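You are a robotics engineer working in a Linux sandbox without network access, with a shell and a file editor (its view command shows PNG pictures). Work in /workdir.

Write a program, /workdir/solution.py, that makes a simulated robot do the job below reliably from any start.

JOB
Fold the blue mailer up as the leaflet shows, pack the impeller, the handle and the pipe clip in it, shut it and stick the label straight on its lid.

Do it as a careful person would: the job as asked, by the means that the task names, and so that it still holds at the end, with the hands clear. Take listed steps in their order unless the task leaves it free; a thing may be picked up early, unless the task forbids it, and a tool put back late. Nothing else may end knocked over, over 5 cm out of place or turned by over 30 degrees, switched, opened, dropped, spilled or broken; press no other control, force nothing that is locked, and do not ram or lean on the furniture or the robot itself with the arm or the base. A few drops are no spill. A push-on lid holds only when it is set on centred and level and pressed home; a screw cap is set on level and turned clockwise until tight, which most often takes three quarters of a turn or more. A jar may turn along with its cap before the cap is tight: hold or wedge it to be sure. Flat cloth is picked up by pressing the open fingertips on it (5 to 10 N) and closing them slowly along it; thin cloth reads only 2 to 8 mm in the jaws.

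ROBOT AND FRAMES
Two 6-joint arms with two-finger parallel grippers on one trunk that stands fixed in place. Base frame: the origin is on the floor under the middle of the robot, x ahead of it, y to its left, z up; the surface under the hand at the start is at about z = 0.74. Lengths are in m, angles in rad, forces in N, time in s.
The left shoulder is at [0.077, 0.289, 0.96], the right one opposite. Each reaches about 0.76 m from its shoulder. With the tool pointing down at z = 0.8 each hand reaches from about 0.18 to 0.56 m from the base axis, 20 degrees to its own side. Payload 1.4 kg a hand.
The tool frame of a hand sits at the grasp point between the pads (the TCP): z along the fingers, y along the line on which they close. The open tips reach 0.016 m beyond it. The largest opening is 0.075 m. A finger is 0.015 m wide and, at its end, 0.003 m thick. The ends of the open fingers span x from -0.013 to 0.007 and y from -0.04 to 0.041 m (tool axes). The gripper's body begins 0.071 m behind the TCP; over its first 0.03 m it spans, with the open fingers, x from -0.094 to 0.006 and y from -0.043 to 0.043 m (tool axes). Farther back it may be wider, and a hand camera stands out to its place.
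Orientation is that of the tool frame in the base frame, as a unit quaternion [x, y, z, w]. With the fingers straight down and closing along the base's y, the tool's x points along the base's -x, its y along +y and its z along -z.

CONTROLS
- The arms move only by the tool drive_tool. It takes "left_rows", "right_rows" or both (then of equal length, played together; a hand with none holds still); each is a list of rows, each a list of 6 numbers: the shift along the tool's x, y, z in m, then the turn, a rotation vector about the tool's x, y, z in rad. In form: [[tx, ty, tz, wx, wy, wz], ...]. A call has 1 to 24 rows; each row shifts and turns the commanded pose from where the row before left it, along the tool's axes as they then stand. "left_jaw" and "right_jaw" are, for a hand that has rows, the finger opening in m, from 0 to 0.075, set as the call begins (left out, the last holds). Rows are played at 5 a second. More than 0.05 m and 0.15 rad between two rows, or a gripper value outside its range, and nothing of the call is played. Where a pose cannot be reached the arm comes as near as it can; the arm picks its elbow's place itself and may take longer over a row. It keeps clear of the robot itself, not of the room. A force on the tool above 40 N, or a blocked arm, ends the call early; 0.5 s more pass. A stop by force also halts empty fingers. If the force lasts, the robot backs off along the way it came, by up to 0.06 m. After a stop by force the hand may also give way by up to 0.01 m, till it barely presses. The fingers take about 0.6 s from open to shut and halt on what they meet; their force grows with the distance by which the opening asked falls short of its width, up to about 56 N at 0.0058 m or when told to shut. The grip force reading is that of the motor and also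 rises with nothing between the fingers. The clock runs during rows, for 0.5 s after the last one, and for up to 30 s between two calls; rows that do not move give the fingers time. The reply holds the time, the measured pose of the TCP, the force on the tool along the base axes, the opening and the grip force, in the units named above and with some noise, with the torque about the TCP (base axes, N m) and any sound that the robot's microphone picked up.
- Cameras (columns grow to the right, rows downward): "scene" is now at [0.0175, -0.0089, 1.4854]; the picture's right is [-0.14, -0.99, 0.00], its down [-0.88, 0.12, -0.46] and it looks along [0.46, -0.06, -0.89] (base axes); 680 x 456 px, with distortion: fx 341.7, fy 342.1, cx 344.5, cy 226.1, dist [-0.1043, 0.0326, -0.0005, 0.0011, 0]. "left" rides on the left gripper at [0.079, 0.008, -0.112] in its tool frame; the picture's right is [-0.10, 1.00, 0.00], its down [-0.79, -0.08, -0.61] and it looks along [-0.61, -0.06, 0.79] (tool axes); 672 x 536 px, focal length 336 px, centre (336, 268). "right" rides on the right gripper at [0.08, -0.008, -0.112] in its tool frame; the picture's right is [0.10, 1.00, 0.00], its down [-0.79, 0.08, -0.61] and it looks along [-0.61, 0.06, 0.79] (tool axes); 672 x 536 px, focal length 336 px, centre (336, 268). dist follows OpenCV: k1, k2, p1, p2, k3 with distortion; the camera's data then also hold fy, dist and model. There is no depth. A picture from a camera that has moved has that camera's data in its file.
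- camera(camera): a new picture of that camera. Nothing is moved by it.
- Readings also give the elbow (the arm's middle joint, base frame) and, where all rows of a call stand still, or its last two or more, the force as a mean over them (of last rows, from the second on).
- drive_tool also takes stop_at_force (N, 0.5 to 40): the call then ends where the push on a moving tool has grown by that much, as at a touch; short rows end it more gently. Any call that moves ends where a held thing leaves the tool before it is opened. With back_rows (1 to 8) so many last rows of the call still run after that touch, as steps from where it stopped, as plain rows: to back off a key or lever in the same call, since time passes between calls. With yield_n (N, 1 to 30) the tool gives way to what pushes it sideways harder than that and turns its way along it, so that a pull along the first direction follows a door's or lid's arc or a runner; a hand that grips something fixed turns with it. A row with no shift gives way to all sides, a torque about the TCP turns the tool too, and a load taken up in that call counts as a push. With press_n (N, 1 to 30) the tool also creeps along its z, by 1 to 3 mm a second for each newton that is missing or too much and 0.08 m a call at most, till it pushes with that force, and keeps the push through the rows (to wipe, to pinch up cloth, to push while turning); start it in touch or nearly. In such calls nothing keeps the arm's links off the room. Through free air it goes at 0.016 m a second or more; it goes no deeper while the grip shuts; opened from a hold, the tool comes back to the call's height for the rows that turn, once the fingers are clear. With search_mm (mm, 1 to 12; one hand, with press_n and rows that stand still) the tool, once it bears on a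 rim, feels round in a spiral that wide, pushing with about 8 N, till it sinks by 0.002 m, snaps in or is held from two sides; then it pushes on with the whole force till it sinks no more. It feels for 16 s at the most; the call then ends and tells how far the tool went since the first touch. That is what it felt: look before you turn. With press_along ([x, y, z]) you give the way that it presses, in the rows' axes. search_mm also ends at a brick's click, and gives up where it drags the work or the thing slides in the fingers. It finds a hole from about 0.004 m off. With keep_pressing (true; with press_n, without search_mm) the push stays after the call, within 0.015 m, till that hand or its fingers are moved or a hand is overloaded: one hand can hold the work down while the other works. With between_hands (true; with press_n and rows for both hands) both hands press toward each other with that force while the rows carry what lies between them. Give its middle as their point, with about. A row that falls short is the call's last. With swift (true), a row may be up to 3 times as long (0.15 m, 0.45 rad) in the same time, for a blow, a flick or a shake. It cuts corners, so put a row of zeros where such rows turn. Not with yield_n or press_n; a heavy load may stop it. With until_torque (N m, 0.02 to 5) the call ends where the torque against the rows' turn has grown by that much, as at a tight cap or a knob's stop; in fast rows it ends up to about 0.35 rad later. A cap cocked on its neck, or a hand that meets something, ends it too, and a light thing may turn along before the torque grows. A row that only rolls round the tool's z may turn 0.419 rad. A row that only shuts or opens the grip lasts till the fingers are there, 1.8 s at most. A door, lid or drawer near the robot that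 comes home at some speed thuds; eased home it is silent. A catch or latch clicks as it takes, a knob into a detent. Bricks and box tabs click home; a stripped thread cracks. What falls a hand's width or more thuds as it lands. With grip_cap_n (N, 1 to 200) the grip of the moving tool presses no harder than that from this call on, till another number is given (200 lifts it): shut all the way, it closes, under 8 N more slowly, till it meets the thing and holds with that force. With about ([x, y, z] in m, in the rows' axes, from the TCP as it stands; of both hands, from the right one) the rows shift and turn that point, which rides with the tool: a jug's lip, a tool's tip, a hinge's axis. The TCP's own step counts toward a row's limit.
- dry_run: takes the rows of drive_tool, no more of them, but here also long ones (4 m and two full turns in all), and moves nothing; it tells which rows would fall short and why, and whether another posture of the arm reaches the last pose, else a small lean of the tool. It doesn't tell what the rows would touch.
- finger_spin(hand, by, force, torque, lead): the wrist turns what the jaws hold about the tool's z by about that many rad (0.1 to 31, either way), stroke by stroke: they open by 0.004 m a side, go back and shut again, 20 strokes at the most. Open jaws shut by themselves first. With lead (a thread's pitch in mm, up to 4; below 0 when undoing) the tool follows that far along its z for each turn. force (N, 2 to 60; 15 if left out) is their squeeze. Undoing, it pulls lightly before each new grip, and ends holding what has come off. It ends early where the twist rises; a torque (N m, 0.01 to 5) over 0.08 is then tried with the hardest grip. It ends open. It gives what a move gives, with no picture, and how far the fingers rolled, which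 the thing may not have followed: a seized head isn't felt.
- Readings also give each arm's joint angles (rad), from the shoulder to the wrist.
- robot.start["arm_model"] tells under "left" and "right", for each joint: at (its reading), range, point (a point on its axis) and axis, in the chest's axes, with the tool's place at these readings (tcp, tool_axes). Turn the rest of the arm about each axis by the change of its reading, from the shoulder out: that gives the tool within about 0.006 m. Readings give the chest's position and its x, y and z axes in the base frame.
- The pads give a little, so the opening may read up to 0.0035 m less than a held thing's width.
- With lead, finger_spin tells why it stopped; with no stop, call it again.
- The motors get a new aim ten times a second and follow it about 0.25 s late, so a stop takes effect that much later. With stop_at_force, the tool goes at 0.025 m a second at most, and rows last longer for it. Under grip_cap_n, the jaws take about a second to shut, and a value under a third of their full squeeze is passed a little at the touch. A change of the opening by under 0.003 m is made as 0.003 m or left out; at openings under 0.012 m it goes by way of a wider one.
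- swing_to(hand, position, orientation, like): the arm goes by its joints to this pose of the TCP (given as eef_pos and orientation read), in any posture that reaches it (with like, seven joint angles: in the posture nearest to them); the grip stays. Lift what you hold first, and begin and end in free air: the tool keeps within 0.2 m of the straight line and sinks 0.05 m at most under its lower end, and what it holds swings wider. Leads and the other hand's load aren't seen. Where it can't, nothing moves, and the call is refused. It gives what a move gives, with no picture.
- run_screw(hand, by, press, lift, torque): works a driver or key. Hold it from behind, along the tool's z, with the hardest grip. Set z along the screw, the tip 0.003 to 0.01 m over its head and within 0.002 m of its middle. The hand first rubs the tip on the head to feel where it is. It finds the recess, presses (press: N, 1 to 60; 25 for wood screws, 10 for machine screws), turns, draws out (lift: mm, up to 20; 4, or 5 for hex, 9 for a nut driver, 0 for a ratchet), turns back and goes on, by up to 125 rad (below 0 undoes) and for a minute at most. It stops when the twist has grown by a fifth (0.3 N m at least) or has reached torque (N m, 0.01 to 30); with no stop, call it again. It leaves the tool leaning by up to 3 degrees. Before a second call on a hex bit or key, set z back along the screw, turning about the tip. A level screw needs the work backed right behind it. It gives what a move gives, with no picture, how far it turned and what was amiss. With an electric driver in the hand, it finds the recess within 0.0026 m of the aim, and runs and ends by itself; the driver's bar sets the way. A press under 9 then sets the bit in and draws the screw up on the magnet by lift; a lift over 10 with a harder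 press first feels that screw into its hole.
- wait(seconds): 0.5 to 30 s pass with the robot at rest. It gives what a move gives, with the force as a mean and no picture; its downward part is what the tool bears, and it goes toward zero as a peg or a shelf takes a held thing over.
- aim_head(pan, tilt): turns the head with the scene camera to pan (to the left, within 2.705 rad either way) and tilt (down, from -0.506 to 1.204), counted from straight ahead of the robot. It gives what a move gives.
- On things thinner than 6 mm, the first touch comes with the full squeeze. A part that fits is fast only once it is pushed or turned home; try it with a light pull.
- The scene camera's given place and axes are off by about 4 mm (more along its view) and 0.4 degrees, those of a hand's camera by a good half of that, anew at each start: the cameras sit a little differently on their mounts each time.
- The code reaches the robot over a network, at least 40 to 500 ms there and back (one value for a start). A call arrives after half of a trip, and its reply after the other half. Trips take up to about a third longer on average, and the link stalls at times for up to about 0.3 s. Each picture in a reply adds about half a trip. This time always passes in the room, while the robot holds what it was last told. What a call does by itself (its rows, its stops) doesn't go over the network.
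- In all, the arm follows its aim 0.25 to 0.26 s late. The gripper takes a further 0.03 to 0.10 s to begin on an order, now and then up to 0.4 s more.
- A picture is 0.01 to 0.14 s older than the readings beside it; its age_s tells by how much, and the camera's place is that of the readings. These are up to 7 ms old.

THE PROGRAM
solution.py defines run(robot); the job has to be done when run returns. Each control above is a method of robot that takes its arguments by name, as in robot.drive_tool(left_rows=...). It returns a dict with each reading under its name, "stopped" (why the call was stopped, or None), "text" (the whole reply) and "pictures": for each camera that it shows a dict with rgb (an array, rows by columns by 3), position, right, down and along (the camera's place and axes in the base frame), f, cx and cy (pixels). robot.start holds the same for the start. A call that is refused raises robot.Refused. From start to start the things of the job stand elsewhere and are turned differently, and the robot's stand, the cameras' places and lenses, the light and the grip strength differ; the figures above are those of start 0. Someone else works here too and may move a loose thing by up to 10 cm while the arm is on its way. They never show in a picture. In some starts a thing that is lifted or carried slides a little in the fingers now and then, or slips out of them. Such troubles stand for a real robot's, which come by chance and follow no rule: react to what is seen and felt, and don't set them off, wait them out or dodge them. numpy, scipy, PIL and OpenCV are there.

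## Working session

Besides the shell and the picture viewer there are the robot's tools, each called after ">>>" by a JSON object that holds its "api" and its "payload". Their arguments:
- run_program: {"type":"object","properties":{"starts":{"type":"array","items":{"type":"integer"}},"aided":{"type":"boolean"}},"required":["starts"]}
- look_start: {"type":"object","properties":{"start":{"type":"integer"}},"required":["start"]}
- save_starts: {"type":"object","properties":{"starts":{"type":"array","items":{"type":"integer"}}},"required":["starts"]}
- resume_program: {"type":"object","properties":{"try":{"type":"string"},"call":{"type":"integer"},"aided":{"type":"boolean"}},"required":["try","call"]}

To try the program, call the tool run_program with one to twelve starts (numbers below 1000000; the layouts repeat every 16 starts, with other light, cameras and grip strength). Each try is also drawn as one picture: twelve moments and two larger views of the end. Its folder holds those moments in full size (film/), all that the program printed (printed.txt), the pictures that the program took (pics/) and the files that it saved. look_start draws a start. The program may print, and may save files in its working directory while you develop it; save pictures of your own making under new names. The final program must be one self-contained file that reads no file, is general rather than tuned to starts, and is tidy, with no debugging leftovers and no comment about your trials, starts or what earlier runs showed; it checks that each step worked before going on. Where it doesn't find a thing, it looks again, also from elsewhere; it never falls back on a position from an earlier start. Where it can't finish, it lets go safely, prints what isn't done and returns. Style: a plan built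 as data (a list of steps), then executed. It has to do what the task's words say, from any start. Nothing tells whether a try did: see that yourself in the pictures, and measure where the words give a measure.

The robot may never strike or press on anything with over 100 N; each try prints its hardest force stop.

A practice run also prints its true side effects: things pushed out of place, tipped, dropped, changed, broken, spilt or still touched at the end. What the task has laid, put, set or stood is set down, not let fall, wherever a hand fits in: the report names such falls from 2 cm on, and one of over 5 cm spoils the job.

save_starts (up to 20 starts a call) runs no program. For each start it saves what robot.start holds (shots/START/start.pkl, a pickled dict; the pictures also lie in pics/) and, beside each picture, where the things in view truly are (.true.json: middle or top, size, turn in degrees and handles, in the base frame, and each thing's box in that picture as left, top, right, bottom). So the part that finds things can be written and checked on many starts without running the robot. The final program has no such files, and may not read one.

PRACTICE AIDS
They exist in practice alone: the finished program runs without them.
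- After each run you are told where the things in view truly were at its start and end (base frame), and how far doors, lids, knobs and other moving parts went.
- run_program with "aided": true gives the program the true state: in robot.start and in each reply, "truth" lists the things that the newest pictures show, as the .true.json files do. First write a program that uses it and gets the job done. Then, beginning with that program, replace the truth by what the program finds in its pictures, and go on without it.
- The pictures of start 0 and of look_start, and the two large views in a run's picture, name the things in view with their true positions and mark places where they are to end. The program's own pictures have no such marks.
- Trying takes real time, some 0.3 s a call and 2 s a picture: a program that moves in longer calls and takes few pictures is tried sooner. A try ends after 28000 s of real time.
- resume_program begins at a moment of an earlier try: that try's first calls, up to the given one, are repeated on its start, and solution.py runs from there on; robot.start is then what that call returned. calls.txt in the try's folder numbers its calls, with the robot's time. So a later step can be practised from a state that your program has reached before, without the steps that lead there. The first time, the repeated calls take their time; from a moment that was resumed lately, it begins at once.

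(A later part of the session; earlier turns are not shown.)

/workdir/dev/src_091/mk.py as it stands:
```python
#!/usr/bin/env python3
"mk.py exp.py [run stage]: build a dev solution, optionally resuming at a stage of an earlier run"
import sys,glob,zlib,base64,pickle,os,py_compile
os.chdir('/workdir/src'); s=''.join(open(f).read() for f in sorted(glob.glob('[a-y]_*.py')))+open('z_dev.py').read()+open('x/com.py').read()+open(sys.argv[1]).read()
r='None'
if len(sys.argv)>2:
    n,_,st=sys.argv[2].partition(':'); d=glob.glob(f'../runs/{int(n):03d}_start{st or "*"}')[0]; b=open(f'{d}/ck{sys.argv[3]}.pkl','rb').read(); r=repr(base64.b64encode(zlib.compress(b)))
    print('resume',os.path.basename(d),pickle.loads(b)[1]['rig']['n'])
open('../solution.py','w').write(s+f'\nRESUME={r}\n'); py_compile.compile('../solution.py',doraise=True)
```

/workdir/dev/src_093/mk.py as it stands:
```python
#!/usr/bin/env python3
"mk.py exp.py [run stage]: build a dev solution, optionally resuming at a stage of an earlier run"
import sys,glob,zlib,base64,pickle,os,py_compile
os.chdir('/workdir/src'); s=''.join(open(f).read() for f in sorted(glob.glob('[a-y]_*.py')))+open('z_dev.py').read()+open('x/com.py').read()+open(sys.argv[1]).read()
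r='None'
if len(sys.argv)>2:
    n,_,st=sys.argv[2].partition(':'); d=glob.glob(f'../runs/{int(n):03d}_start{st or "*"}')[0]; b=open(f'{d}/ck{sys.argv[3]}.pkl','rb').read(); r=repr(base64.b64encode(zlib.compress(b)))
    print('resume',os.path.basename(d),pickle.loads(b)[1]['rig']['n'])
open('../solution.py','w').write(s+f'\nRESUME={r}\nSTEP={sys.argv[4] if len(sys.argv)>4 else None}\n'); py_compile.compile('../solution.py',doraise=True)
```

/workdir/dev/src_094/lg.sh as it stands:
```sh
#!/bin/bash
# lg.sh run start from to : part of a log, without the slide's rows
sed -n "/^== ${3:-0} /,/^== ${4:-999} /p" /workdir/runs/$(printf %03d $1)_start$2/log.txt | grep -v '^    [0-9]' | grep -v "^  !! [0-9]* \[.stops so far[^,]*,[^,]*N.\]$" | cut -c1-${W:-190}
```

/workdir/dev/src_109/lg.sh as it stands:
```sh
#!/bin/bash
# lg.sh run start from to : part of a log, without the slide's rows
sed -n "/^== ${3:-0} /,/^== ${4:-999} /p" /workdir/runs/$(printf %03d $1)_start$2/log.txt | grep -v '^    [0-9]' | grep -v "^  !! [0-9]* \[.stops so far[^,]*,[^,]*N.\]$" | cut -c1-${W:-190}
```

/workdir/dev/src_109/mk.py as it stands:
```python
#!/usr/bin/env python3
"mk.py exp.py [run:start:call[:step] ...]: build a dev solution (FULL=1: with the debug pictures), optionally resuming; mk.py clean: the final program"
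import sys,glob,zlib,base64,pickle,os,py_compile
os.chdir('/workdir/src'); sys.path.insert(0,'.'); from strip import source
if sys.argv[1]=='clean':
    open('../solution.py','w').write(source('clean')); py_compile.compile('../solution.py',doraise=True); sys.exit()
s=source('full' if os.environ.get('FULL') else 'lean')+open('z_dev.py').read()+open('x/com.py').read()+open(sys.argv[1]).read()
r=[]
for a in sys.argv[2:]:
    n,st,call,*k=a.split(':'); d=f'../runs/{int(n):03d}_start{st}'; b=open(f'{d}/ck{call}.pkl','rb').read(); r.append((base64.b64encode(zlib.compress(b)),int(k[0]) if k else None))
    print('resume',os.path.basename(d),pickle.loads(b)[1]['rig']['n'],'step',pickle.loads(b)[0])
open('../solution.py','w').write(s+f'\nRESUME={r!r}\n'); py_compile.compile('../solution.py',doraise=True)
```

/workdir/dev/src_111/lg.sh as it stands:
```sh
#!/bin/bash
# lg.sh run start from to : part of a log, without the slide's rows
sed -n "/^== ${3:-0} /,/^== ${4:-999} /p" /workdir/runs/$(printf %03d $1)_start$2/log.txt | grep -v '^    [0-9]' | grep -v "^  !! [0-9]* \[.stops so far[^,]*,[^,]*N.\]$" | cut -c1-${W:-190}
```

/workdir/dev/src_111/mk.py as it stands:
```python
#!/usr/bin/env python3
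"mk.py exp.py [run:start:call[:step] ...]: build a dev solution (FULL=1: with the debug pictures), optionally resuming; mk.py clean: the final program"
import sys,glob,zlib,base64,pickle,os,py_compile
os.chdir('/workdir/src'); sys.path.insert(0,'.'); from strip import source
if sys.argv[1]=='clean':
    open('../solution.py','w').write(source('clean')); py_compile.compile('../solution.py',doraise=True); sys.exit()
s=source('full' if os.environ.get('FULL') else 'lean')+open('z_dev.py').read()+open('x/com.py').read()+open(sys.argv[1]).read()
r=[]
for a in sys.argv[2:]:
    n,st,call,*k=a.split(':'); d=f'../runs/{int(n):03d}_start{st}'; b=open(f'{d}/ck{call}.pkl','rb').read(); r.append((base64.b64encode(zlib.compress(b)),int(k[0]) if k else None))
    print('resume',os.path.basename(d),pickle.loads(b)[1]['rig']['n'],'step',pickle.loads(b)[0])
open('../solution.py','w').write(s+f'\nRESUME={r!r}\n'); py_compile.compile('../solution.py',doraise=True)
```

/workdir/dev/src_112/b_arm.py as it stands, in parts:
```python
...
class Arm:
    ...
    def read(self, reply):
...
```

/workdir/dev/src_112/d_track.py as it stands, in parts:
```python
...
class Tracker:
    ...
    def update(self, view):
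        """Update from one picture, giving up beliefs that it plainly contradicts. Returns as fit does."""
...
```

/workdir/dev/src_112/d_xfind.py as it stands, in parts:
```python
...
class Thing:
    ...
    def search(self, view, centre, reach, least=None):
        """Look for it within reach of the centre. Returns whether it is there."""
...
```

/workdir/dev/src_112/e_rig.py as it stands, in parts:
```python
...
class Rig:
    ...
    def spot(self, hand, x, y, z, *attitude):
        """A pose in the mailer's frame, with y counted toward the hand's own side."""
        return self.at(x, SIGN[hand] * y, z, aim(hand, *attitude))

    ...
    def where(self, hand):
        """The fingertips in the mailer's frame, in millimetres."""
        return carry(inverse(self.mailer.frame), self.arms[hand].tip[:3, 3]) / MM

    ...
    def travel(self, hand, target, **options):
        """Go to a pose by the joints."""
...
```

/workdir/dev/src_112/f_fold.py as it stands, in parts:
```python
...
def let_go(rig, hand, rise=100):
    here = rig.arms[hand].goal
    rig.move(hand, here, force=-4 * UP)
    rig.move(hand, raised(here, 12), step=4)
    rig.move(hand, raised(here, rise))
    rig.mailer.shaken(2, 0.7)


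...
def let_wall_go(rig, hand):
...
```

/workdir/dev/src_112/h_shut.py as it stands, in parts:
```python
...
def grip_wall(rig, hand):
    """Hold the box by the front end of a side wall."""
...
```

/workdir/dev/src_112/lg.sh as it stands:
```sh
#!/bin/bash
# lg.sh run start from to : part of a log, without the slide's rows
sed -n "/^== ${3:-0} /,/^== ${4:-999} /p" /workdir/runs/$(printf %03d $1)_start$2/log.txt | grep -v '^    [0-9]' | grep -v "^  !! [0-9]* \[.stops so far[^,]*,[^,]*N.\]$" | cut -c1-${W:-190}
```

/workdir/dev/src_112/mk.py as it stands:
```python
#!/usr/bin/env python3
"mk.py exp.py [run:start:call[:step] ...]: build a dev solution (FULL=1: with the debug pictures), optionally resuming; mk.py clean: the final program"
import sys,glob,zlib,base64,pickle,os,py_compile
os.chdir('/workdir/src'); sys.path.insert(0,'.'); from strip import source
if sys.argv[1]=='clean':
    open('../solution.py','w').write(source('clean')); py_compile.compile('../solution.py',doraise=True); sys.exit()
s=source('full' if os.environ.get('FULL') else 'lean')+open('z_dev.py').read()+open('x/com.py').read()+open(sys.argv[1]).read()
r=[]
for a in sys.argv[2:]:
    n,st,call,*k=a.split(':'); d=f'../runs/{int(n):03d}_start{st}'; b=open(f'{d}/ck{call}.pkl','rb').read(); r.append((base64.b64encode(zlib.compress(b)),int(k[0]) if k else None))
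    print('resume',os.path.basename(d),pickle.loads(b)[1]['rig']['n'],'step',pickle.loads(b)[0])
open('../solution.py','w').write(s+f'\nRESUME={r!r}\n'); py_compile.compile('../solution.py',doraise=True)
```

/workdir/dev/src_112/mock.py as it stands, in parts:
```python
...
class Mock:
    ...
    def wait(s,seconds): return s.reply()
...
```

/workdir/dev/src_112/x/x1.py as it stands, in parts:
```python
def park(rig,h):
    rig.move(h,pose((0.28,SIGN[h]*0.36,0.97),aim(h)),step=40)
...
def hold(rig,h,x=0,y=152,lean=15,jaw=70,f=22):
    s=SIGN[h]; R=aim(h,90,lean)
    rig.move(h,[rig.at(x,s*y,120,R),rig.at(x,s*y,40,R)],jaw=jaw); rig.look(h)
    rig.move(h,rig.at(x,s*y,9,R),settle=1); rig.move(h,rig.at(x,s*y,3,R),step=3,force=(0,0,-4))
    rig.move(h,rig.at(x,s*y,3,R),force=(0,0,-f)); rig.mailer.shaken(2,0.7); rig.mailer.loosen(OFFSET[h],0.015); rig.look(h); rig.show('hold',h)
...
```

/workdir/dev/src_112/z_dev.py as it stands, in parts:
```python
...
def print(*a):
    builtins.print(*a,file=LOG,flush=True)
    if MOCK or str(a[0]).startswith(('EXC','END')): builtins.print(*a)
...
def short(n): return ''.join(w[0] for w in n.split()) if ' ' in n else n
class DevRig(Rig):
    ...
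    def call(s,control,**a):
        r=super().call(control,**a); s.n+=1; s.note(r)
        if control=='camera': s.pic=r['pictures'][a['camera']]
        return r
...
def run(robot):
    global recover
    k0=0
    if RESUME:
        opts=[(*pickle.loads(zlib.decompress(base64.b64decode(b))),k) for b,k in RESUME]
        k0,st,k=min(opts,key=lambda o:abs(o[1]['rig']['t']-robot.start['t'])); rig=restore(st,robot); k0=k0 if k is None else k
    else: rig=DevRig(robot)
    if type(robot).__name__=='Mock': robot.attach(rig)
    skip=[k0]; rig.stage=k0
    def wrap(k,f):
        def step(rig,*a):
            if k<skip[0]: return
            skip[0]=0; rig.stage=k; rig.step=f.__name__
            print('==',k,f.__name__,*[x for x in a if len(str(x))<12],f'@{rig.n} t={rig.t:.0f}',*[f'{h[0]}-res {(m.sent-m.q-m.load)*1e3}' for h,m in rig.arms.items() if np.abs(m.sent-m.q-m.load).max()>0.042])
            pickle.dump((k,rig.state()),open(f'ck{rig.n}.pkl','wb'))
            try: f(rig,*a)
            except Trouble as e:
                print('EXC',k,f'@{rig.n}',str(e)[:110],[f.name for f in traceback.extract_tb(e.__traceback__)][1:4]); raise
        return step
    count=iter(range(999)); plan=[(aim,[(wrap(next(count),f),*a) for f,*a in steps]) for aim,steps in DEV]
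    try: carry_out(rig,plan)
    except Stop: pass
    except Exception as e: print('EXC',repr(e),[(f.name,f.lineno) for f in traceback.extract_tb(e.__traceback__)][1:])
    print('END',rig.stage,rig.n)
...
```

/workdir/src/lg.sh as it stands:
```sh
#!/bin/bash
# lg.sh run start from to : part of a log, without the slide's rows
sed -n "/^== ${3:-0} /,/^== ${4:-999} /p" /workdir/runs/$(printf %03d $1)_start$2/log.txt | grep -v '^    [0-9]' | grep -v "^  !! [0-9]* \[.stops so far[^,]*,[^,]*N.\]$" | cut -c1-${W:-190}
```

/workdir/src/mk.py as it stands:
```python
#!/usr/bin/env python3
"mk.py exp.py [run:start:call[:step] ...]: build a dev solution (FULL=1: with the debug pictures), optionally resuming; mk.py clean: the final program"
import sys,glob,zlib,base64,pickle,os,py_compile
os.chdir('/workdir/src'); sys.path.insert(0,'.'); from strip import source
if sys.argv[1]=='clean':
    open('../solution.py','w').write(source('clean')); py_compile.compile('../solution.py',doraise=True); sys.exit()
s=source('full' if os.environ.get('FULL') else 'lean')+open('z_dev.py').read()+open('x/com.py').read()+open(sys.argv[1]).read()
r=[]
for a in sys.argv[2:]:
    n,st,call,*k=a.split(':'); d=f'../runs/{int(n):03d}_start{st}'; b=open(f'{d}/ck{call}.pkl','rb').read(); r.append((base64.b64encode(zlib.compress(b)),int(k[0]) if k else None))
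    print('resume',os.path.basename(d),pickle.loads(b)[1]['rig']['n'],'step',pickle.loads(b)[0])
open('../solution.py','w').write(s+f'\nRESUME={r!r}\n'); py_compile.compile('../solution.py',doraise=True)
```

```bash
cd /workdir; cat > /tmp/locks.py <<'E'
import re,glob,sys
for d in sorted(glob.glob('/workdir/runs/1*_start*')):
    if int(d.split('/')[-1][:3])<int(sys.argv[1]): continue
    try: L=open(d+'/log.txt').read()
    except: continue
    o=[]
    for h in('left','right'):
        m=re.search(rf'== \d+ lock_wall {h}.*?\n(.*?)\n== ',L,re.S)
        if not m: continue
        b=m.group(1); n=len(re.findall(r'^press',b,re.M)); k=h[0]
        zs=[re.search(r'\[ *[-\d.]+ +[-\d.]+ +([-\d.]+)',l).group(1) for l in b.split('\n') if l.startswith('eased 13')]
        after=re.findall(rf' {k}t=(\d+)',L[:m.end()]); fin=re.findall(rf' {k}t=(\d+)',L[m.end():])
        o.append(f"{k} n{n} z{','.join(zs[-3:])} t{after[-1]}>{','.join(fin)} {'FS' if 'limit' in b else ''}")
    print(d[-12:],' | '.join(f'{x:48s}' for x in o))
E
python3 /tmp/locks.py 103
```

```text
110_start143 l n4 z13.9,14.,12.5 t82>84,83                    | r n1 z16. t91>                                  
110_start147 l n1 z10.8 t91>93                                | r n1 z13.5,10.6 t92>                            
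110_start148 l n1 z12.7 t93>91                                | r n1 z12.8 t91>89                               
110_start150 l n1 z13.4 t91>93                                | r n1 z16.1,13.8 t92>90                          
111_start161 l n1 z16.8 t92>                                  | r n1 z17.5 t91>                                 
111_start162 l n1 z11.3,12. t90>92,94,93                      | r n1 z13.1 t91>                                 
111_start163 l n1 z13.9 t91>                                  | r n1 z10.2 t92>                                 
111_start164 l n1 z12.6 t91>                                  | r n1 z12.2 t91>                                 
111_start165 l n1 z11.3 t95>93                                | r n1 z11.2 t92>90                               
111_start166 l n1 z11.8 t93>                                  | r n1 z14.9,13. t92>90                           
111_start167 l n1 z13.8 t92>94,92                             | r n1 z15.4 t92>                                 
111_start168 l n1 z13.,11.7 t91>93,91                         | r n1 z14.1 t92>90                               
111_start169 l n1 z10.4 t93>90                                | r n1 z13.8,12. t91>                             
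111_start170 l n4 z13.1,12.8,13. t82>84,82,79                 | r n1 z10.9 t92>90                               
111_start173 l n1 z9.3 t93>                                   | r n1 z16.1 t92>                                 
111_start175 l n1 z12.7 t91>93                                | r n1 z18.9 t90>                                 
113_start213 l n1 z12.7 t92>                                  | r n1 z11.3 t91>                                 
113_start214 l n1 z13.4 t95>93,90                             | r n1 z12.2 t91>90                               
113_start215 l n1 z13. t91>94                                 | r n1 z19.7,17.4 t92>                            
113_start216 l n1 z15.9 t91>94                                | r n1 z13.7,11.6 t91>                            
113_start219 l n1 z11. t92>                                   | r n1 z13.5 t92>                                 
113_start220 l n1 z14.5,12.3 t91>93                           | r n1 z16.4 t93>                                 
113_start222 l n3 z23.5,22.7,22.3 t84>81,78,75 FS             | r n1 z14.6,12.6 t91>                            
113_start223 l n1 z13.1,11.7 t90>92                           | r n1 z19.7,17.6 t91>                            
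113_start224 l n1 z13. t92>90                                 | r n1 z10.5 t90>                                 
113_start227 l n1 z13.5 t92>94,93                             | r n1 z9.4 t92>90                                
113_start239 l n1 z12.2 t90>                                  | r n1 z14.7 t92>                                 
113_start243 l n1 z10.5 t92>90,88                             | r n1 z10.4 t92>                                 
```

```bash
cd /workdir/src; ./lg.sh 110 143 18 24 | cut -c1-170 | grep -v "^wipe [45]"; echo; ./lg.sh 111 170 18 24 | cut -c1-170| grep -v "^wipe [45]"; ./lg.sh 113 222 14 20 | cut -c1-170; grep -h "back=" ../runs/113_start222/log.txt | grep -o "#[0-9]* \|back=[0-9]*" | tr '\n' ' '
```

```text
== 18 right_back left @465 t=947
  strayed left [  3.6   9.2  30.4 -37.6  11.6  26.4] [ 1.2 -2.5  2.3] #466 box(422,64,-5) e(3,5,2) 
  arc 103 now 103 b0 shift[ 1.1  3.5 -4.4] #475 l:[ 24.6  57.2 201.2] F[ 2 -1 -2] j0.0/41 box(422,65,-5,t1) e(3,5,2) back=92 front=85 lid=12
  measure back likely 86 -> 91.9+-1.2 true 92.3 #478 box(422,65,-5) e(3,5,2) lid=2
== 19 right_front right @478 t=971
front righted #479 r:[-56.8 -18.4  38.7] F[-4 -2  7] j2.0/58 front=87
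== 20 curl_wall left @479 t=972
up #484 l:[ -2.9 108.7 116.1] F[ 2  4 -2] j0.0/41 box(427,58,-7) e(1,8,3) back=72 lfe=88 lo=79 lt=1 lw=56
== 21 wipe_wall left @487 t=989
  !! 491 ['stopped in row 6 (left hand): the held thing left the tool; the commanded pose is now the measured one']
wipe 28 30 [ 0.3 -0.  -5.1] #494 l:[11.7 65.1 30.4] F[-7  3 15] j31.2/8 box(431,57,-7) e(1,8,2) lbe=89 li=110
wipe 20 30 [ 0.2 -0.  -7.8] #495 l:[18.5 65.9 24.4] F[-10   4  18] j31.6/19 box(435,55,-8) e(0,9,2) back=76 li=112
wipe 19 30 [  1.   -0.1 -11. ] #496 l:[19.8 66.1 24.3] F[-13   3  22] j31.2/12 box(437,54,-9) e(-0,9,3) 
== 22 lock_wall left @496 t=1005 l-res [-19.6  69.   -4.3 -39.9   6.  -14.2] r-res [  9.7   8.6  -4.2  18.6 -59.4  -8.3]
close #497 l:[20.6 73.8 27.6] F[ 4  3 -5] j9.6/29 li=124 lt=54
press 20 #498 l:[14.4 75.6 17.5] F[-7  2 26] j8.4/30 back=79 li=122 lt=57
eased 13 #499 l:[14.9 73.9 18.5] F[-6  0 26] j14.4/15 lt=49
eased 0 #500 l:[14.8 75.8 17.7] F[-5  2 27] j8.4/34 back=80 lt=57
eased 13 #501 l:[15.7 74.9 18.7] F[-4  1 26] j12.8/1 li=114 lt=63
eased 0 #502 l:[15.6 75.9 18.4] F[-7  2 26] j8.8/31 li=115 lt=65
eased 13 #503 l:[16.1 74.8 18.4] F[-7 -1 25] j12.8/0 li=109 lt=68
close #505 l:[21.2 76.  27.8] F[2 2 0] j8.4/41 box(437,55,-8) e(-1,8,2) back=82 li=118 lt=62
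press 22 #506 l:[13.1 74.6 15.9] F[-6  4 27] j8.4/41 
eased 13 #507 l:[13.6 73.5 16. ] F[-4  0 26] j12.8/1 li=108 lt=69
eased 0 #508 l:[13.2 74.8 15.5] F[-5  3 26] j8.8/40 li=110
eased 13 #509 l:[13.7 74.  16. ] F[-4  2 26] j12.8/0 
eased 0 #510 l:[13.4 74.8 15.4] F[-6  2 26] j8.8/39 
eased 13 #511 l:[13.5 73.8 15.7] F[-3  2 26] j12.8/1 
close #513 l:[20.5 76.  27.6] F[ 2  3 -2] j8.8/36 li=117 lt=63
press 23 #514 l:[13.  76.7 15.4] F[-7  3 28] j8.8/35 
eased 13 #515 l:[12.9 75.9 14.6] F[-5  1 27] j12.8/1 li=107 lt=70
eased 0 #516 l:[12.3 77.1 14.2] F[-4  2 28] j8.8/38 li=110
eased 13 #517 l:[12.1 76.2 13.9] F[-4  0 26] j12.8/0 
eased 0 #518 l:[11.9 77.3 13.9] F[-5  3 28] j8.8/39 
eased 13 #519 l:[11.9 76.2 14. ] F[-4 -1 26] j12.8/0 
close #521 l:[20.3 76.2 31.3] F[3 2 0] j8.8/39 li=118 lt=62
press 24 #522 l:[12.4 76.3 18.8] F[-7  3 28] j8.4/39 
  !! 523 ['heard: click, click']
eased 13 #523 l:[ 8.8 74.9 12.5] F[-3  0 25] j12.4/0 li=98 lt=82
== 23 hold_wall left @524 t=1070 r-res [  7.9   8.4  -2.4  16.5 -60.6  -8.3]
wall held #526 l:[13.9 76.3 27.6] F[ 2  2 -1] j8.8/34 back=88 li=96 lt=84
== 24 let_front_go right @526 t=1073 l-res [ 14.5 -42.5 -12.1   5.7  25.  -26. ] r-res [  7.9   8.4  -1.7  14.  -57.6  -5.3]

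== 18 right_back left @375 t=791
  arc 92 now 92 b0 shift[ 3.7  2.2 -2.2] #383 l:[ 64.1  57.7 203.6] F[ 2  0 -3] j0.0/44 box(437,71,-2) e(-5,6,1) back=91
  measure back likely 86 -> 85.4+-0.8 true 85.7 #386 back=86
== 19 right_front right @386 t=813
front righted #387 r:[-58.3 -21.2  41.2] F[1 1 9] j2.4/60 front=82
== 20 curl_wall left @387 t=815
up #392 l:[ -1.8  98.2 122.1] F[ 3  1 -1] j0.0/44 lbe=89 lfe=88 li=4 lo=84 lt=4
== 21 wipe_wall left @395 t=831
wipe 28 30 [11.2 -0.3  7.2] #400 l:[ 9.9 70.8 22. ] F[-2  2  4] j29.4/1 li=92 lt=67
wipe 20 30 [13.9 -0.3  8.7] #401 l:[17.8 71.5 17.5] F[-4  2  6] j29.4/1 box(438,70,-3) e(-5,7,1) lfe=90 li=95
wipe 19 30 [17.  -0.4  9.7] #402 l:[17.6 71.4 17.3] F[-6  1  7] j29.4/2 
== 22 lock_wall left @402 t=843
close #403 l:[17.5 77.3 20.5] F[ 3  2 -5] j8.6/41 box(438,68,-3,t1) e(-5,7,1) li=113
press 20 #404 l:[13.4 83.3 11.8] F[ 0 -1 26] j8.4/41 box(438,68,-3) e(-5,7,1) 
eased 13 #405 l:[13.5 81.8 12. ] F[-1  0 23] j12.4/11 li=107 lt=69
eased 0 #406 l:[13.5 82.8 11.8] F[-1 -1 24] j8.6/42 li=110
eased 13 #407 l:[13.9 82.1 12.1] F[-1 -1 22] j13.0/1 li=107
eased 0 #408 l:[14.6 82.8 12.7] F[-2  0 24] j8.6/32 li=110
eased 13 #409 l:[15.1 81.6 13.1] F[-1 -1 23] j12.7/0 li=107
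close #411 l:[18.2 80.5 24.5] F[ 2 -1 -1] j8.6/42 li=112 lt=68
press 22 #412 l:[13.  83.  14.8] F[-3  1 25] j8.6/42 
eased 13 #413 l:[12.5 82.6 14. ] F[-4  1 25] j12.7/1 li=109
eased 0 #414 l:[12.4 83.2 14.1] F[-4  2 25] j8.6/41 li=111 lt=69
eased 13 #415 l:[12.6 81.9 14.1] F[-2  0 25] j12.7/1 li=107
eased 0 #416 l:[12.5 83.3 14. ] F[-4  1 25] j8.6/41 li=110
eased 13 #417 l:[12.4 82.1 13.9] F[-2  0 25] j12.7/0 li=107
close #419 l:[15.4 79.4 27.9] F[ 2  0 -4] j8.6/37 box(438,69,-2,t1) e(-5,7,0) li=111
press 23 #420 l:[ 8.8 83.9 14.5] F[-4  1 26] j8.6/37 box(438,69,-2) e(-4,7,0) 
eased 13 #421 l:[ 7.3 83.6 13.2] F[-3  0 25] j12.7/0 li=107 lt=72
eased 0 #422 l:[ 6.4 84.2 12.8] F[-3  1 24] j8.6/37 lt=74
eased 13 #423 l:[ 6.8 82.9 13.1] F[-3  0 24] j12.7/0 li=99 lt=80
  !! 424 ['heard: click, click']
eased 0 #424 l:[ 5.4 84.7 12.3] F[-2  0 25] j8.9/36 back=87
eased 13 #425 l:[ 6.2 83.  12.8] F[-2 -1 24] j12.7/0 
close #427 l:[11.6 80.2 30. ] F[ 4  0 -1] j8.9/40 box(438,69,-2,t5) e(-4,6,0) front=86 lt=82
press 23 #428 l:[ 7.2 83.  15.6] F[ 1  0 18] j8.9/41 box(438,69,-2) e(-4,6,0) front=83
eased 13 #429 l:[ 4.8 83.5 13. ] F[ 1  0 21] j12.7/0 box(438,69,-2,t1) e(-4,6,0) li=97
== 23 hold_wall left @430 t=908
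wall held #432 l:[-0.2 83.7 31.8] F[ 5 -2 -1] j8.9/36 box(435,72,0,t5) e(-2,3,-2) front=87 lt=84
== 24 let_front_go right @432 t=911
== 14 right_back left @286 t=577
  arc 91 now 92 b1 shift[ 2.8 -0.1  1. ] #293 l:[ 64.7  57.8 204.2] F[ 5  0 -2] j0.0/36 back=91
  measure back likely 86 -> 90.0+-1.1 true 90.7 #296 
== 15 fold_ear left back @296 t=596
  ear at -19 was -24 true -18.9 #299 box(409,67,1) e(13,-6,-1) 
  arc 148 now 148 b0 shift[-8.8 -2.1 -6.2] #312 l:[32.  56.7 22.8] F[-4  1  3] j0.0/36 box(408,67,1) e(14,-6,-1) back=73 lbe=142
  measure back likely 72 -> 72.6+-0.6 true 73.4 #318 box(408,67,1) e(14,-5,-2) lbe=85
  measure left back ear likely 85 -> 85.5+-0.6 true 84.9 #319 
== 16 fold_ear left front @319 t=643
  ear at 0 was -1 true 0.0 #322 box(408,67,1) e(15,-6,-2) 
  arc 148 now 147 b1 shift[-4.1  5.  -4.6] #333 l:[-33.9  56.5  39.3] F[-3  0  1] j0.0/36 box(409,66,1) e(14,-5,-2) lfe=145
  measure left front ear likely 85 -> 87.2+-0.9 true 86.6 #338 lfe=87
== 17 lift_wall left 137 18 @338 t=684
rolled [15.9  0.5 -1.5] li91 lo1 b40 ro9 ri2 #343 l:[-23.4 254.5  25.9] F[ 1  2 -2] j0.0/35 r:[-61.  -53.   72.2] F[1 1 0] j2.5/51 box(405,50,0,t15) e(21,11,-1) back=79 r
under #344 l:[ -8.1 181.1  47.7] F[-2 -3  2] j0.0/36 box(406,50,0,t15) e(20,11,-1) 
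lifted #348 l:[ -3.6 131.4 109. ] F[ 2  2 -3] j0.0/36 r:[-60.1 -27.3  41. ] F[-1 -5  9] j2.5/50 box(405,61,1) e(16,-5,-1) li=6 lo=62 lt=7 ro=1
  measure left outer likely 30 -> 30.8+-0.3 true ? #350 box(405,61,1) e(16,-6,-2) li=1 rt=1
== 18 right_back left @351 t=710
  arc 91 now 92 b4 shift[ 2.7  0.9 -4.5] #357 l:[ 63.1  56.5 207.6] F[ 3  1 -1] j0.0/36 back=91 lid=2
  measure back likely 86 -> 90.4+-0.9 true 90.6 #360 
== 19 right_front right @360 t=727
front righted #361 r:[-55.1 -25.3  41. ] F[-3 -4  9] j2.5/50 front=89
== 20 curl_wall left @361 t=729
#154  back=6 #155  back=57 #158  back=26 #168  back=85 #185  back=132 #186  back=136 #188  back=140 #190  back=142 #198  back=84 #208  back=137 #210  back=145 #211  back=147 #212  back=149 #213  back=151 #215  back=153 #220  back=92 #264  back=70 #269  back=78 #293  back=91 #312  back=73 #343  back=79 #357  back=91 #366  back=78 #375  back=80 #378  back=82 #389  back=88 #678  back=90 
```

```bash
cd /workdir/src; sed -n 1,140p c_model.py; ls ../runs/113_start222/look{39,4,5}* | xargs -n1 basename | tr '\n' ' '
```

```text
# ---------------------------------------------------------------- the mailer

CARD = 3 * MM
LID_TOP = 69.5


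def die_line():
    """Each panel of the flat blank: parent, a point and the axis of its crease, outline.

    Millimetres; x runs from the front wall to the lid, y to the left. The outline begins with the
    crease to the parent."""
    panels = {
        "base": (None, None, None, [(-56.5, -88.4), (56.5, -88.4), (56.5, 88.4), (-56.5, 88.4)]),
        "front": ("base", (-56.5, 0), (0, 1), [(-56.5, -85), (-56.5, 85), (-124, 85), (-124, -85)]),
        "back": ("base", (56.5, 0), (0, -1), [(56.5, 85), (56.5, -85), (124.5, -85), (124.5, 85)]),
        "lid": ("back", (124.5, 0), (0, -1), [(124.5, 77.5), (124.5, -77.5), (234.3, -77.5), (234.3, 77.5)]),
        "tuck": ("lid", (234.3, 0), (0, -1), [(234.3, 72.6), (234.3, -72.6), (276, -72.6), (290, -66.7),
                                              (295.8, -52.6), (295.8, 52.6), (290, 66.7), (276, 72.6)]),
    }
    ear = [(60, 85), (121, 85), (121, 111), (106, 137), (60, 137)]
    sided = {
        "outer": ("base", [(-58, 88.4), (58, 88.4), (58, 156.5), (-58, 156.5)]),
        "top": ("{} outer", [(-54, 156.5), (54, 156.5), (54, 163.2), (-54, 163.2)]),
        "inner": ("{} top", [(-53.7, 163.2), (53.7, 163.2), (51, 228.5), (-51, 228.5)]),
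        "front ear": ("front", [(-x, y) for x, y in ear]),
        "back ear": ("back", ear),
        "wing": ("lid", [(126, 77.5), (226.6, 77.5), (207, 135.7), (172, 135.7), (153, 122), (137, 102)]),
    }
    for side, s in SIGN.items():
        for name, (parent, outline) in sided.items():
            panels[f"{side} {name}"] = (parent.format(side), (0, s * outline[0][1]), (s, 0),
                                        [(x, s * y) for x, y in outline])
    return panels


class Panel:
    def __init__(self, name, parent, point, axis, outline):
        self.name, self.parent = name, parent
        if parent:
            self.point, self.axis = np.r_[point, 0] * MM, np.r_[axis, 0.0]
        self.corners = np.c_[outline, np.zeros(len(outline))] * MM
        sides = np.roll(self.corners, -1, 0) - self.corners
        self.normals = np.cross(sides, (0, 0, 1)) / np.linalg.norm(sides, axis=1)[:, None]
        self.normals *= np.sign((self.corners[0] - self.corners.mean(0)) @ self.normals[0])
        self.reach = (self.normals * self.corners).sum(1)
        rim = []
        for k, (corner, side) in enumerate(zip(self.corners, sides)):
            n = max(1, int(np.linalg.norm(side) / 0.004))
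            rim += [(*(corner + side * (i + 0.5) / n), *self.normals[k]) for i in range(n)]
        self.rim = np.array(rim)


PANELS = {name: Panel(name, *data) for name, data in die_line().items()}
CREASES = list(PANELS)[1:]


def rim_points():
    """Points along all outlines: place, outward normal, panel, whether the card is cut there."""
    rim = np.vstack([p.rim for p in PANELS.values()])
    owner = np.concatenate([np.full(len(p.rim), k) for k, p in enumerate(PANELS.values())])
    beyond = rim[:, :3] + rim[:, 3:] * 0.5 * MM
    cut = ~np.any([(beyond @ p.normals.T < p.reach).all(1) for p in PANELS.values()], 0)
    keep = ~((rim[:, 0] < -0.12) & (np.abs(rim[:, 1]) < 0.013))
    keep &= ~((np.abs(rim[:, 1]) > 0.228) & (np.abs(np.abs(rim[:, 0]) - 0.029) < 0.012))
    return rim[keep, :3], rim[keep, 3:], owner[keep], cut[keep]


def hangs_on(name, crease):
    return name is not None and (name == crease or hangs_on(PANELS[name].parent, crease))


RIM, RIM_OUT, RIM_PANEL, RIM_CUT = rim_points()
RIM_MOVED = np.array([[hangs_on(name, crease) for crease in CREASES] for name in PANELS])[RIM_PANEL]


def panel_poses(frame, angles):
    poses = {"base": frame @ pose((0, 0, CARD / 2))}
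    for name, angle in zip(CREASES, angles):
        panel = PANELS[name]
        poses[name] = poses[panel.parent] @ pivot(panel.point, panel.axis * angle)
    return poses


def first_hit(poses, eye, points):
    """Where the rays from the eye through the points first meet the card (1 is at the point)."""
    nearest = np.full(len(points), np.inf)
    for name, m in poses.items():
        panel, origin, rays = PANELS[name], (eye - m[:3, 3]) @ m[:3, :3], (points - eye) @ m[:3, :3]
        t = (np.copysign(CARD / 2, origin[2]) - origin[2]) / (rays[:, 2] + 1e-12)
        inside = ((origin + t[:, None] * rays) @ panel.normals.T < panel.reach).all(1) & (t > 0)
        nearest = np.where(inside, np.minimum(nearest, t), nearest)
    return nearest


look398.pkl look399.pkl look402.pkl look405.pkl look422.pkl look425.pkl look441.pkl look444.pkl look453.pkl look454.pkl look457.pkl look485.pkl look491.pkl look494.pkl look497.pkl look500.pkl look509.pkl look518.pkl look522.pkl look524.pkl look527.pkl look537.pkl look544.pkl look549.pkl look558.pkl look561.pkl look571.pkl look580.pkl look583.pkl look589.pkl look592.pkl 
```

```bash
cd /workdir/src; cat g_parts.py | sed -n 1,400p | grep -n "def grip_wall" -A22; grep -n "def grip_wall" -A24 h_shut.py; ls ../runs/113_start222/ck*|xargs -n1 basename | tr '\n' ' '; cat x/x8.py
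```

```text
3:def grip_wall(rig, hand):
4-    """Hold the box by the front end of a side wall."""
5-    def place(up):
6-        return rig.spot(hand, -25 - up / 4, 85, 49 + up, 0, 42, -1)
7-
8-    arm = rig.arms[hand]
9-    rig.move(hand, [beside(rig, hand, place(90), 0, 40, 0), place(50)], jaw=36, settle=1)
10-    rig.look(hand)
11-    rig.move(hand, [place(30), place(0)], step=10, settle=2)
12-    rig.move(hand, place(0), jaw=7, rest=5)
13-    rig.show("wall gripped", hand)
14-    if arm.jaw < 8 * MM or arm.squeeze < 10:
15-        raise Trouble(f"the {hand} hand has missed the side wall")
16-    bear_down(rig, hand, 6)
17-    rig.mailer.shaken(2, 1)
18-    rig.look(hand)
19-    rig.mailer.ride(hand)
20-
21-
22-def fold_tuck(rig, hand):
23-    """Swing the tuck flap level in a pinch."""
24-    s = SIGN[hand]
25-    grip = pose(np.array([270, s * 48, 0]) * MM, about("y", 90) @ aim(hand, 90, 55))
26-
27-    def place(tuck, lid, back=0):
ck0.pkl ck115.pkl ck141.pkl ck158.pkl ck223.pkl ck232.pkl ck236.pkl ck25.pkl ck258.pkl ck276.pkl ck286.pkl ck296.pkl ck319.pkl ck338.pkl ck351.pkl ck360.pkl ck361.pkl ck369.pkl ck376.pkl ck393.pkl ck395.pkl ck399.pkl ck402.pkl ck422.pkl ck441.pkl ck454.pkl ck46.pkl ck462.pkl ck471.pkl ck477.pkl ck480.pkl ck482.pkl ck485.pkl ck488.pkl ck491.pkl ck519.pkl ck545.pkl ck581.pkl ck589.pkl ck603.pkl ck623.pkl ck626.pkl ck634.pkl ck654.pkl ck655.pkl ck658.pkl ck66.pkl ck661.pkl ck671.pkl ck707.pkl ck711.pkl ck731.pkl ck764.pkl ck88.pkl ck9.pkl ck92.pkl _c=DevRig.call
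def call(s,control,**a):
    r=_c(s,control,**a)
    if 'left_ft_torque' in r and control!='camera':
        h='left'; arm=s.arms[h]; J=arm.jacobian(arm.q)[1]; tau=-J.T@np.r_[r[h+'_force'],r[h+'_ft_torque']]
        print(s.n,{k:v for k,v in a.items() if 'rows' not in k},'cmd-q',((arm.sent-arm.q)*1e3).round(),'tau/K',(tau/STIFFNESS*1e3).round(),[l[:150] for l in r['text'].split('\n') if not l.startswith(('left_','right_','chest','head','t:','taken'))])
    return r
DevRig.call=call
def tst(rig):
    park(rig,'left')
    rig.move('left',rig.spot('left',-40,85,120,0,42))
    a=rig.arms['left']; m=a.chain(a.sent)[0]
    print(rig.call('swing_to',hand='left',position=m[:3,3].tolist(),orientation=Rotation.from_matrix(m[:3,:3]).as_quat().tolist())['text'][:0])
    park(rig,'left')
DEV=[(stop,)]*27+[(carry_box,'left',0.40,0.06),(let_wall_go,'left'),(tst,),(stop,)]
```

```bash
cd /workdir/src; cat > x/r1.py <<'E'
def tr(rig,tag):
    rig.call('camera',camera='scene'); f=dict(rig.fresh); rig.call('camera',camera='left'); f.update(rig.fresh)
    print('EXC',tag,rig.n,rig.where('left'),rig.arms['left'].force.round(),{short(k):v for k,v in f.items() if k in('left top','left inner','back','front','left outer','left back ear','left front ear')})
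def tst(rig):
    tr(rig,'before')
    for x,y,F in((0,84,15),(0,84,28),(-25,82,28),(22,82,28)):
        hold(rig,'left',x,y,(90,20,0),F,70,over=None if F==15 else 20); rig.wait(3); tr(rig,f'press {x} {y} {F}')
        let_go(rig,'left',30); tr(rig,'off')
    park(rig,'left'); rig.wait(30); tr(rig,'later')
    rig.travel('left', rig.spot('left', -70, 150, 170, 80, 15, 10), jaw=40)
    grip_wall(rig,'left'); tr(rig,'gripped'); let_wall_go(rig,'left'); park(rig,'left'); tr(rig,'end')
DEV=[(stop,)]*38+[(tst,),(stop,)]
E
tail -5 x/com.py; grep -n "DEV" z_dev.py x/com.py; python3 - <<'E'
s=open('/workdir/src/z_dev.py').read()
print(s[s.index('count=iter'):s.index('count=iter')+200])
E
```

```text
DevRig.hts=lambda s:' '.join(f"{n}{(s.truth.get('blue mailer'+(' '+k if k else ''),{}).get('centre',[0,0,0.74])[2]-0.74)*1e3:.0f}" for n,k in(('li','left inner wall'),('lo','left outer wall'),('b',''),('ro','right outer wall'),('ri','right inner wall')))
z_dev.py:89:    count=iter(range(999)); plan=[(aim,[(wrap(next(count),f),*a) for f,*a in steps]) for aim,steps in DEV]
count=iter(range(999)); plan=[(aim,[(wrap(next(count),f),*a) for f,*a in steps]) for aim,steps in DEV]
    try: carry_out(rig,plan)
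    except Stop: pass
    except Exception as e: print('EXC',repr(e)
```

```bash
cd /workdir/src; sed -i "s/^DEV=.*/DEV=[('x',[(stop,)]*38+[(tst,),(stop,)])]/" x/r1.py; FULL=1 ./mk.py x/r1.py 113:222:491
```

```text
resume 113_start222 491 step 38
```

>>> {"api": "resume_program", "payload": {"try": "113_start222", "call": 491, "aided": true}}

```text
start 222: the program ran to its end; ended at 1125 s after 81 calls; force stops 1, the hardest at 40 N; side effects: none; picture: runs/114_start222/film.png
truly, at the start (base frame, m): blue mailer middle [0.254, -0.045, 0.741], turned -88.0 degrees; impeller middle [0.457, 0.253, 0.748], turned 74.0 degrees; blue mailer inside top [0.258, -0.045, 0.743], turned -88.0 degrees; handle middle [0.56, 0.296, 0.748], turned -159.0 degrees; pipe clip middle [0.363, 0.233, 0.748], turned -2.0 degrees; label middle [0.432, -0.377, 0.815], turned -82.0 degrees; blue mailer right outer wall middle [0.258, -0.168, 0.741], turned to -0.0 degrees (shut 90.0, open 0.0); blue mailer back wall middle [0.345, -0.042, 0.741], turned to -0.0 degrees (shut 90.0, open 0.0); blue mailer front wall middle [0.164, -0.048, 0.741], turned to -0.0 degrees (shut 90.0, open 0.0); blue mailer right back ear middle [0.346, -0.153, 0.741], turned to 0.0 degrees (shut 90.0, open 0.0); blue mailer right front ear middle [0.168, -0.158, 0.741], turned to -0.0 degrees (shut 90.0, open 0.0); blue mailer right wall top middle [0.259, -0.205, 0.741], turned to 0.0 degrees (shut 90.0, open 0.0); blue mailer left outer wall middle [0.25, 0.077, 0.741], turned to -0.0 degrees (shut 90.0, open 0.0); blue mailer left back ear middle [0.34, 0.068, 0.741], turned to 0.0 degrees (shut 90.0, open 0.0); blue mailer right inner wall middle [0.26, -0.242,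 0.741], turned to 0.0 degrees (shut 90.0, open 0.0); blue mailer left front ear middle [0.162, 0.062, 0.741], turned to -0.0 degrees (shut 90.0, open 0.0)
truly, at the end (base frame, m): blue mailer middle [0.41, 0.068, 0.741], turned -90.0 degrees; impeller middle [0.442, 0.403, 0.748], turned -8.0 degrees; blue mailer inside top [0.414, 0.068, 0.743], turned -90.0 degrees; handle middle [0.352, 0.41, 0.748], turned 101.0 degrees; pipe clip middle [0.541, 0.414, 0.748], turned -167.0 degrees; label middle [0.432, -0.377, 0.815], turned -82.0 degrees; label feeder middle [0.469, -0.371, 0.777], turned -82.0 degrees; blue mailer left lid wing middle [0.466, 0.17, 0.864], turned to 5.9 degrees (shut 90.0, open 0.0); blue mailer left wall top middle [0.41, 0.154, 0.81], turned to 75.9 degrees (shut 90.0, open 0.0); blue mailer left outer wall middle [0.41, 0.157, 0.776], turned to 89.7 degrees (shut 90.0, open 0.0); blue mailer left inner wall middle [0.41, 0.15, 0.778], turned to 103.3 degrees (shut 90.0, open 0.0); blue mailer tuck flap middle [0.47, 0.068, 0.95], turned to -0.5 degrees (shut 90.0, open 0.0)
truly, parts that move: blue mailer right outer wall turns from 90 (shut) to 0 (open) degrees: -0 at the start, -0 to 90.4 on the way, 89.6 at the end; blue mailer back wall turns from 90 (shut) to 0 (open) degrees: -0 at the start, -0 to 153.4 on the way, 89.6 at the end; blue mailer front wall turns from 90 (shut) to 0 (open) degrees: -0 at the start, -0 to 96.9 on the way, 89.4 at the end; blue mailer right back ear turns from 90 (shut) to 0 (open) degrees: 0 at the start, -48.6 to 142.9 on the way, 89.5 at the end; blue mailer right front ear turns from 90 (shut) to 0 (open) degrees: -0 at the start, -0 to 142.3 on the way, 89.5 at the end; blue mailer right wall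 top turns from 90 (shut) to 0 (open) degrees: 0 at the start, -0.1 to 99.8 on the way, 90.5 at the end; blue mailer left outer wall turns from 90 (shut) to 0 (open) degrees: -0 at the start, -0 to 90.4 on the way, 89.7 at the end; blue mailer left back ear turns from 90 (shut) to 0 (open) degrees: 0 at the start, -48.6 to 143.7 on the way, 89.5 at the end
EXC before 493 [-126.8  360.8  307.5] [-2. -2. -4.] {'lt': 76.6, 'lfe': 89.5, 'lo': 89.7, 'li': 102.6, 'lbe': 89.5}
EXC press 0 84 15 503 [-1.8 82.2 70.3] [-3.  2. 20.] {'lt': 76.6, 'li': 102.6, 'lo': 90.4, 'lfe': 90.0, 'lbe': 90.0, 'front': 89.7, 'back': 89.3}
EXC off 508 [  1.6  80.  106.2] [ 0.  1. -2.] {'lt': 76.6, 'li': 102.6, 'lo': 89.7, 'lbe': 89.5, 'lfe': 89.5, 'back': 89.3, 'front': 89.7}
EXC press 0 84 28 517 [-8.  86.8 64.8] [-2.  1. 31.] {'lt': 76.6, 'li': 102.6, 'lo': 90.4, 'lfe': 90.0, 'lbe': 90.0, 'front': 89.7, 'back': 89.3}
EXC off 522 [  3.   80.8 103.5] [-0.  0. -1.] {'lt': 76.6, 'li': 102.6, 'lo': 89.7, 'lbe': 89.5, 'lfe': 89.5, 'back': 89.3, 'front': 89.7}
EXC press -25 82 28 531 [-31.2  85.6  65.1] [-1. -0. 32.] {'lt': 76.6, 'lfe': 90.0, 'li': 102.6, 'lo': 90.4, 'lbe': 90.0, 'front': 89.7, 'back': 89.4}
EXC off 536 [-22.1  81.4 103.5] [-1. -1. -2.] {'lt': 76.6, 'li': 102.6, 'lfe': 89.5, 'lo': 89.7, 'lbe': 89.5, 'front': 89.7, 'back': 89.4}
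EXC press 22 82 28 545 [48.1 84.5 66.9] [-2.  0. 26.] {'lt': 76.6, 'lbe': 89.6, 'li': 102.6, 'lo': 90.0, 'lfe': 89.6, 'back': 89.5, 'front': 89.7}
EXC off 550 [ 27.1  84.  104.1] [ 0.  1. -2.] {'lt': 76.6, 'li': 102.6, 'lo': 89.7, 'lbe': 89.5, 'lfe': 89.5, 'back': 89.6, 'front': 89.7}
EXC later 555 [-127.4  364.   317.3] [2. 1. 1.] {'lt': 76.6, 'lfe': 89.5, 'lo': 89.7, 'li': 102.6}
EXC gripped 566 [-24.   85.4  49. ] [-3. -1. 10.] {'lfe': 90.0, 'lt': 76.6, 'li': 103.6, 'lo': 90.3, 'lbe': 90.0, 'front': 89.7, 'back': 89.6}
EXC end 572 [-146.   352.3  308.8] [-2. -2. -3.] {'lt': 75.9, 'lfe': 89.5, 'lo': 89.7, 'li': 103.3, 'lbe': 89.5}
END 39 572
```

```bash
cd /workdir/src; grep -n "^def aim" -A12 a_geom.py; sed -i "s/for x,y,F in((0,84,15),(0,84,28),(-25,82,28),(22,82,28)):/for x,y,F,lean in((0,82,15,0),(0,79,20,0),(0,77,25,0),(0,82,25,-12),(-25,79,30,-12)):/; s/(90,20,0),F,70/(90,lean,0),F,70/" x/r1.py; cat x/r1.py; FULL=1 ./mk.py x/r1.py 113:222:491
```

```text
62:def aim(hand, heading=0, lean=0, side=0):
63-    """Tool axes, mirrored for the left hand. At zero the fingers point down and close along y.
64-
65-    heading turns the hand inward, lean points the fingers along the heading, side points them
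66-    across it (inward at heading 0). Degrees."""
67-    s = -SIGN[hand]
68-    return about("z", s * heading) @ about("x", s * side) @ about("y", -lean) @ np.diag([-1.0, 1, -1])
69-
70-
71-def between(a, b, step, swing):
72-    """Poses from a (left out) to b, at most step metres and swing radians apart."""
73-    shift, spin = b[:3, 3] - a[:3, 3], turn_of(a[:3, :3].T @ b[:3, :3])
74-    n = int(max(1, np.ceil(np.linalg.norm(shift) / step), np.ceil(np.linalg.norm(spin) / swing)))
def tr(rig,tag):
    rig.call('camera',camera='scene'); f=dict(rig.fresh); rig.call('camera',camera='left'); f.update(rig.fresh)
    print('EXC',tag,rig.n,rig.where('left'),rig.arms['left'].force.round(),{short(k):v for k,v in f.items() if k in('left top','left inner','back','front','left outer','left back ear','left front ear')})
def tst(rig):
    tr(rig,'before')
    for x,y,F,lean in((0,82,15,0),(0,79,20,0),(0,77,25,0),(0,82,25,-12),(-25,79,30,-12)):
        hold(rig,'left',x,y,(90,lean,0),F,70,over=None if F==15 else 20); rig.wait(3); tr(rig,f'press {x} {y} {F}')
        let_go(rig,'left',30); tr(rig,'off')
    park(rig,'left'); rig.wait(30); tr(rig,'later')
    rig.travel('left', rig.spot('left', -70, 150, 170, 80, 15, 10), jaw=40)
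    grip_wall(rig,'left'); tr(rig,'gripped'); let_wall_go(rig,'left'); park(rig,'left'); tr(rig,'end')
DEV=[('x',[(stop,)]*38+[(tst,),(stop,)])]
resume 113_start222 491 step 38
```

>>> {"api": "resume_program", "payload": {"try": "113_start222", "call": 491, "aided": true}}

```text
start 222: the program ran to its end; ended at 1149 s after 101 calls; force stops 0; side effects: none; picture: runs/115_start222/film.png
truly, at the start (base frame, m): blue mailer middle [0.254, -0.045, 0.741], turned -88.0 degrees; impeller middle [0.457, 0.253, 0.748], turned 74.0 degrees; blue mailer inside top [0.258, -0.045, 0.743], turned -88.0 degrees; handle middle [0.56, 0.296, 0.748], turned -159.0 degrees; pipe clip middle [0.363, 0.233, 0.748], turned -2.0 degrees; label middle [0.432, -0.377, 0.815], turned -82.0 degrees; blue mailer right outer wall middle [0.258, -0.168, 0.741], turned to -0.0 degrees (shut 90.0, open 0.0); blue mailer back wall middle [0.345, -0.042, 0.741], turned to -0.0 degrees (shut 90.0, open 0.0); blue mailer front wall middle [0.164, -0.048, 0.741], turned to -0.0 degrees (shut 90.0, open 0.0); blue mailer right back ear middle [0.346, -0.153, 0.741], turned to 0.0 degrees (shut 90.0, open 0.0); blue mailer right front ear middle [0.168, -0.158, 0.741], turned to -0.0 degrees (shut 90.0, open 0.0); blue mailer right wall top middle [0.259, -0.205, 0.741], turned to 0.0 degrees (shut 90.0, open 0.0); blue mailer left outer wall middle [0.25, 0.077, 0.741], turned to -0.0 degrees (shut 90.0, open 0.0); blue mailer left back ear middle [0.34, 0.068, 0.741], turned to 0.0 degrees (shut 90.0, open 0.0); blue mailer right inner wall middle [0.26, -0.242, 0.741], turned to 0.0 degrees (shut 90.0, open 0.0); blue mailer left front ear middle [0.162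, 0.062, 0.741], turned to -0.0 degrees (shut 90.0, open 0.0)
truly, at the end (base frame, m): blue mailer middle [0.482, 0.059, 0.741], turned -103.0 degrees; impeller middle [0.442, 0.403, 0.748], turned -8.0 degrees; blue mailer inside top [0.486, 0.058, 0.743], turned -103.0 degrees; handle middle [0.352, 0.41, 0.748], turned 101.0 degrees; pipe clip middle [0.541, 0.414, 0.748], turned -167.0 degrees; label middle [0.432, -0.377, 0.815], turned -82.0 degrees; label feeder middle [0.469, -0.371, 0.777], turned -82.0 degrees; blue mailer left lid wing middle [0.546, 0.149, 0.863], turned to 5.7 degrees (shut 90.0, open 0.0); blue mailer left wall top middle [0.501, 0.142, 0.81], turned to 77.3 degrees (shut 90.0, open 0.0)
truly, parts that move: blue mailer right outer wall turns from 90 (shut) to 0 (open) degrees: -0 at the start, -0 to 89.6 on the way, 89.6 at the end; blue mailer back wall turns from 90 (shut) to 0 (open) degrees: -0 at the start, -0 to 91.1 on the way, 91.1 at the end; blue mailer front wall turns from 90 (shut) to 0 (open) degrees: -0 at the start, -0 to 91.1 on the way, 91 at the end; blue mailer right back ear turns from 90 (shut) to 0 (open) degrees: 0 at the start, 0 to 89.5 on the way, 89.5 at the end; blue mailer right front ear turns from 90 (shut) to 0 (open) degrees: -0 at the start, -0 to 89.5 on the way, 89.5 at the end; blue mailer right wall top turns from 90 (shut) to 0 (open) degrees: 0 at the start, 0 to 90.5 on the way, 90.4 at the end; blue mailer left outer wall turns from 90 (shut) to 0 (open) degrees: -0 at the start, -0 to 89.7 on the way, 89.7 at the end; blue mailer left back ear turns from 90 (shut) to 0 (open) degrees: 0 at the start, 0 to 0 on the way, 0 at the end
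EXC before 493 [-126.8  360.8  307.5] [-2. -2. -4.] {'lt': 76.6, 'lo': 89.7, 'li': 102.6}
EXC press 0 82 15 509 [42.7 54.  66.4] [1. 1. 7.] {'lt': 76.6, 'li': 102.6, 'lo': 89.7, 'back': 89.2, 'front': 89.7}
EXC off 514 [-6.7 79.9 98.2] [ 0. -0. -2.] {'lt': 76.6, 'li': 102.6, 'lo': 89.7, 'front': 89.7, 'back': 89.3}
EXC press 0 79 20 529 [-3.1 63.3 19. ] [3. 0. 4.] {'li': 102.6, 'lo': 89.7, 'lt': 76.6, 'front': 89.9, 'back': 87.8}
EXC off 534 [-6.2 76.3 98.9] [-1.  0. -2.] {'lt': 76.6, 'li': 102.6, 'lo': 89.7, 'front': 89.8, 'back': 88.9}
EXC press 0 77 25 543 [-4.4 69.1 18.6] [-0.  0.  4.] {'li': 102.6, 'lo': 89.7, 'lt': 76.6, 'front': 89.8, 'back': 88.9}
EXC off 548 [  2.7  78.2 101.8] [ 0. -0. -3.] {'lt': 76.6, 'li': 102.6, 'lo': 89.7, 'front': 89.8, 'back': 89.0}
EXC press 0 82 25 557 [ 0.2 74.7 68.9] [-0. -0. 27.] {'front': 90.8, 'lt': 76.6, 'li': 102.6, 'lo': 89.7, 'back': 89.2, 'lfe': 89.5}
EXC off 562 [  0.9  77.6 104.4] [ 1.  0. -2.] {'lt': 76.6, 'front': 90.7, 'lfe': 89.5, 'li': 102.6, 'lo': 89.7, 'back': 89.2}
EXC press -25 79 30 571 [-9.5 26.3  8. ] [ 0. -0.  5.] {'front': 91.1, 'lfe': 89.5, 'li': 102.3, 'lo': 89.7, 'lt': 76.9, 'back': 90.9}
EXC off 576 [-23.6  75.1 100.6] [ 0.  1. -2.] {'front': 91.0, 'lfe': 89.5, 'lt': 77.3, 'li': 101.9, 'lo': 89.7, 'back': 91.1}
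EXC later 582 [-130.1  360.8  311.4] [1. 0. 1.] {}
EXC 38 @587 the mailer has been moved ['tst', 'grip_wall', 'look']
END 0 592
```

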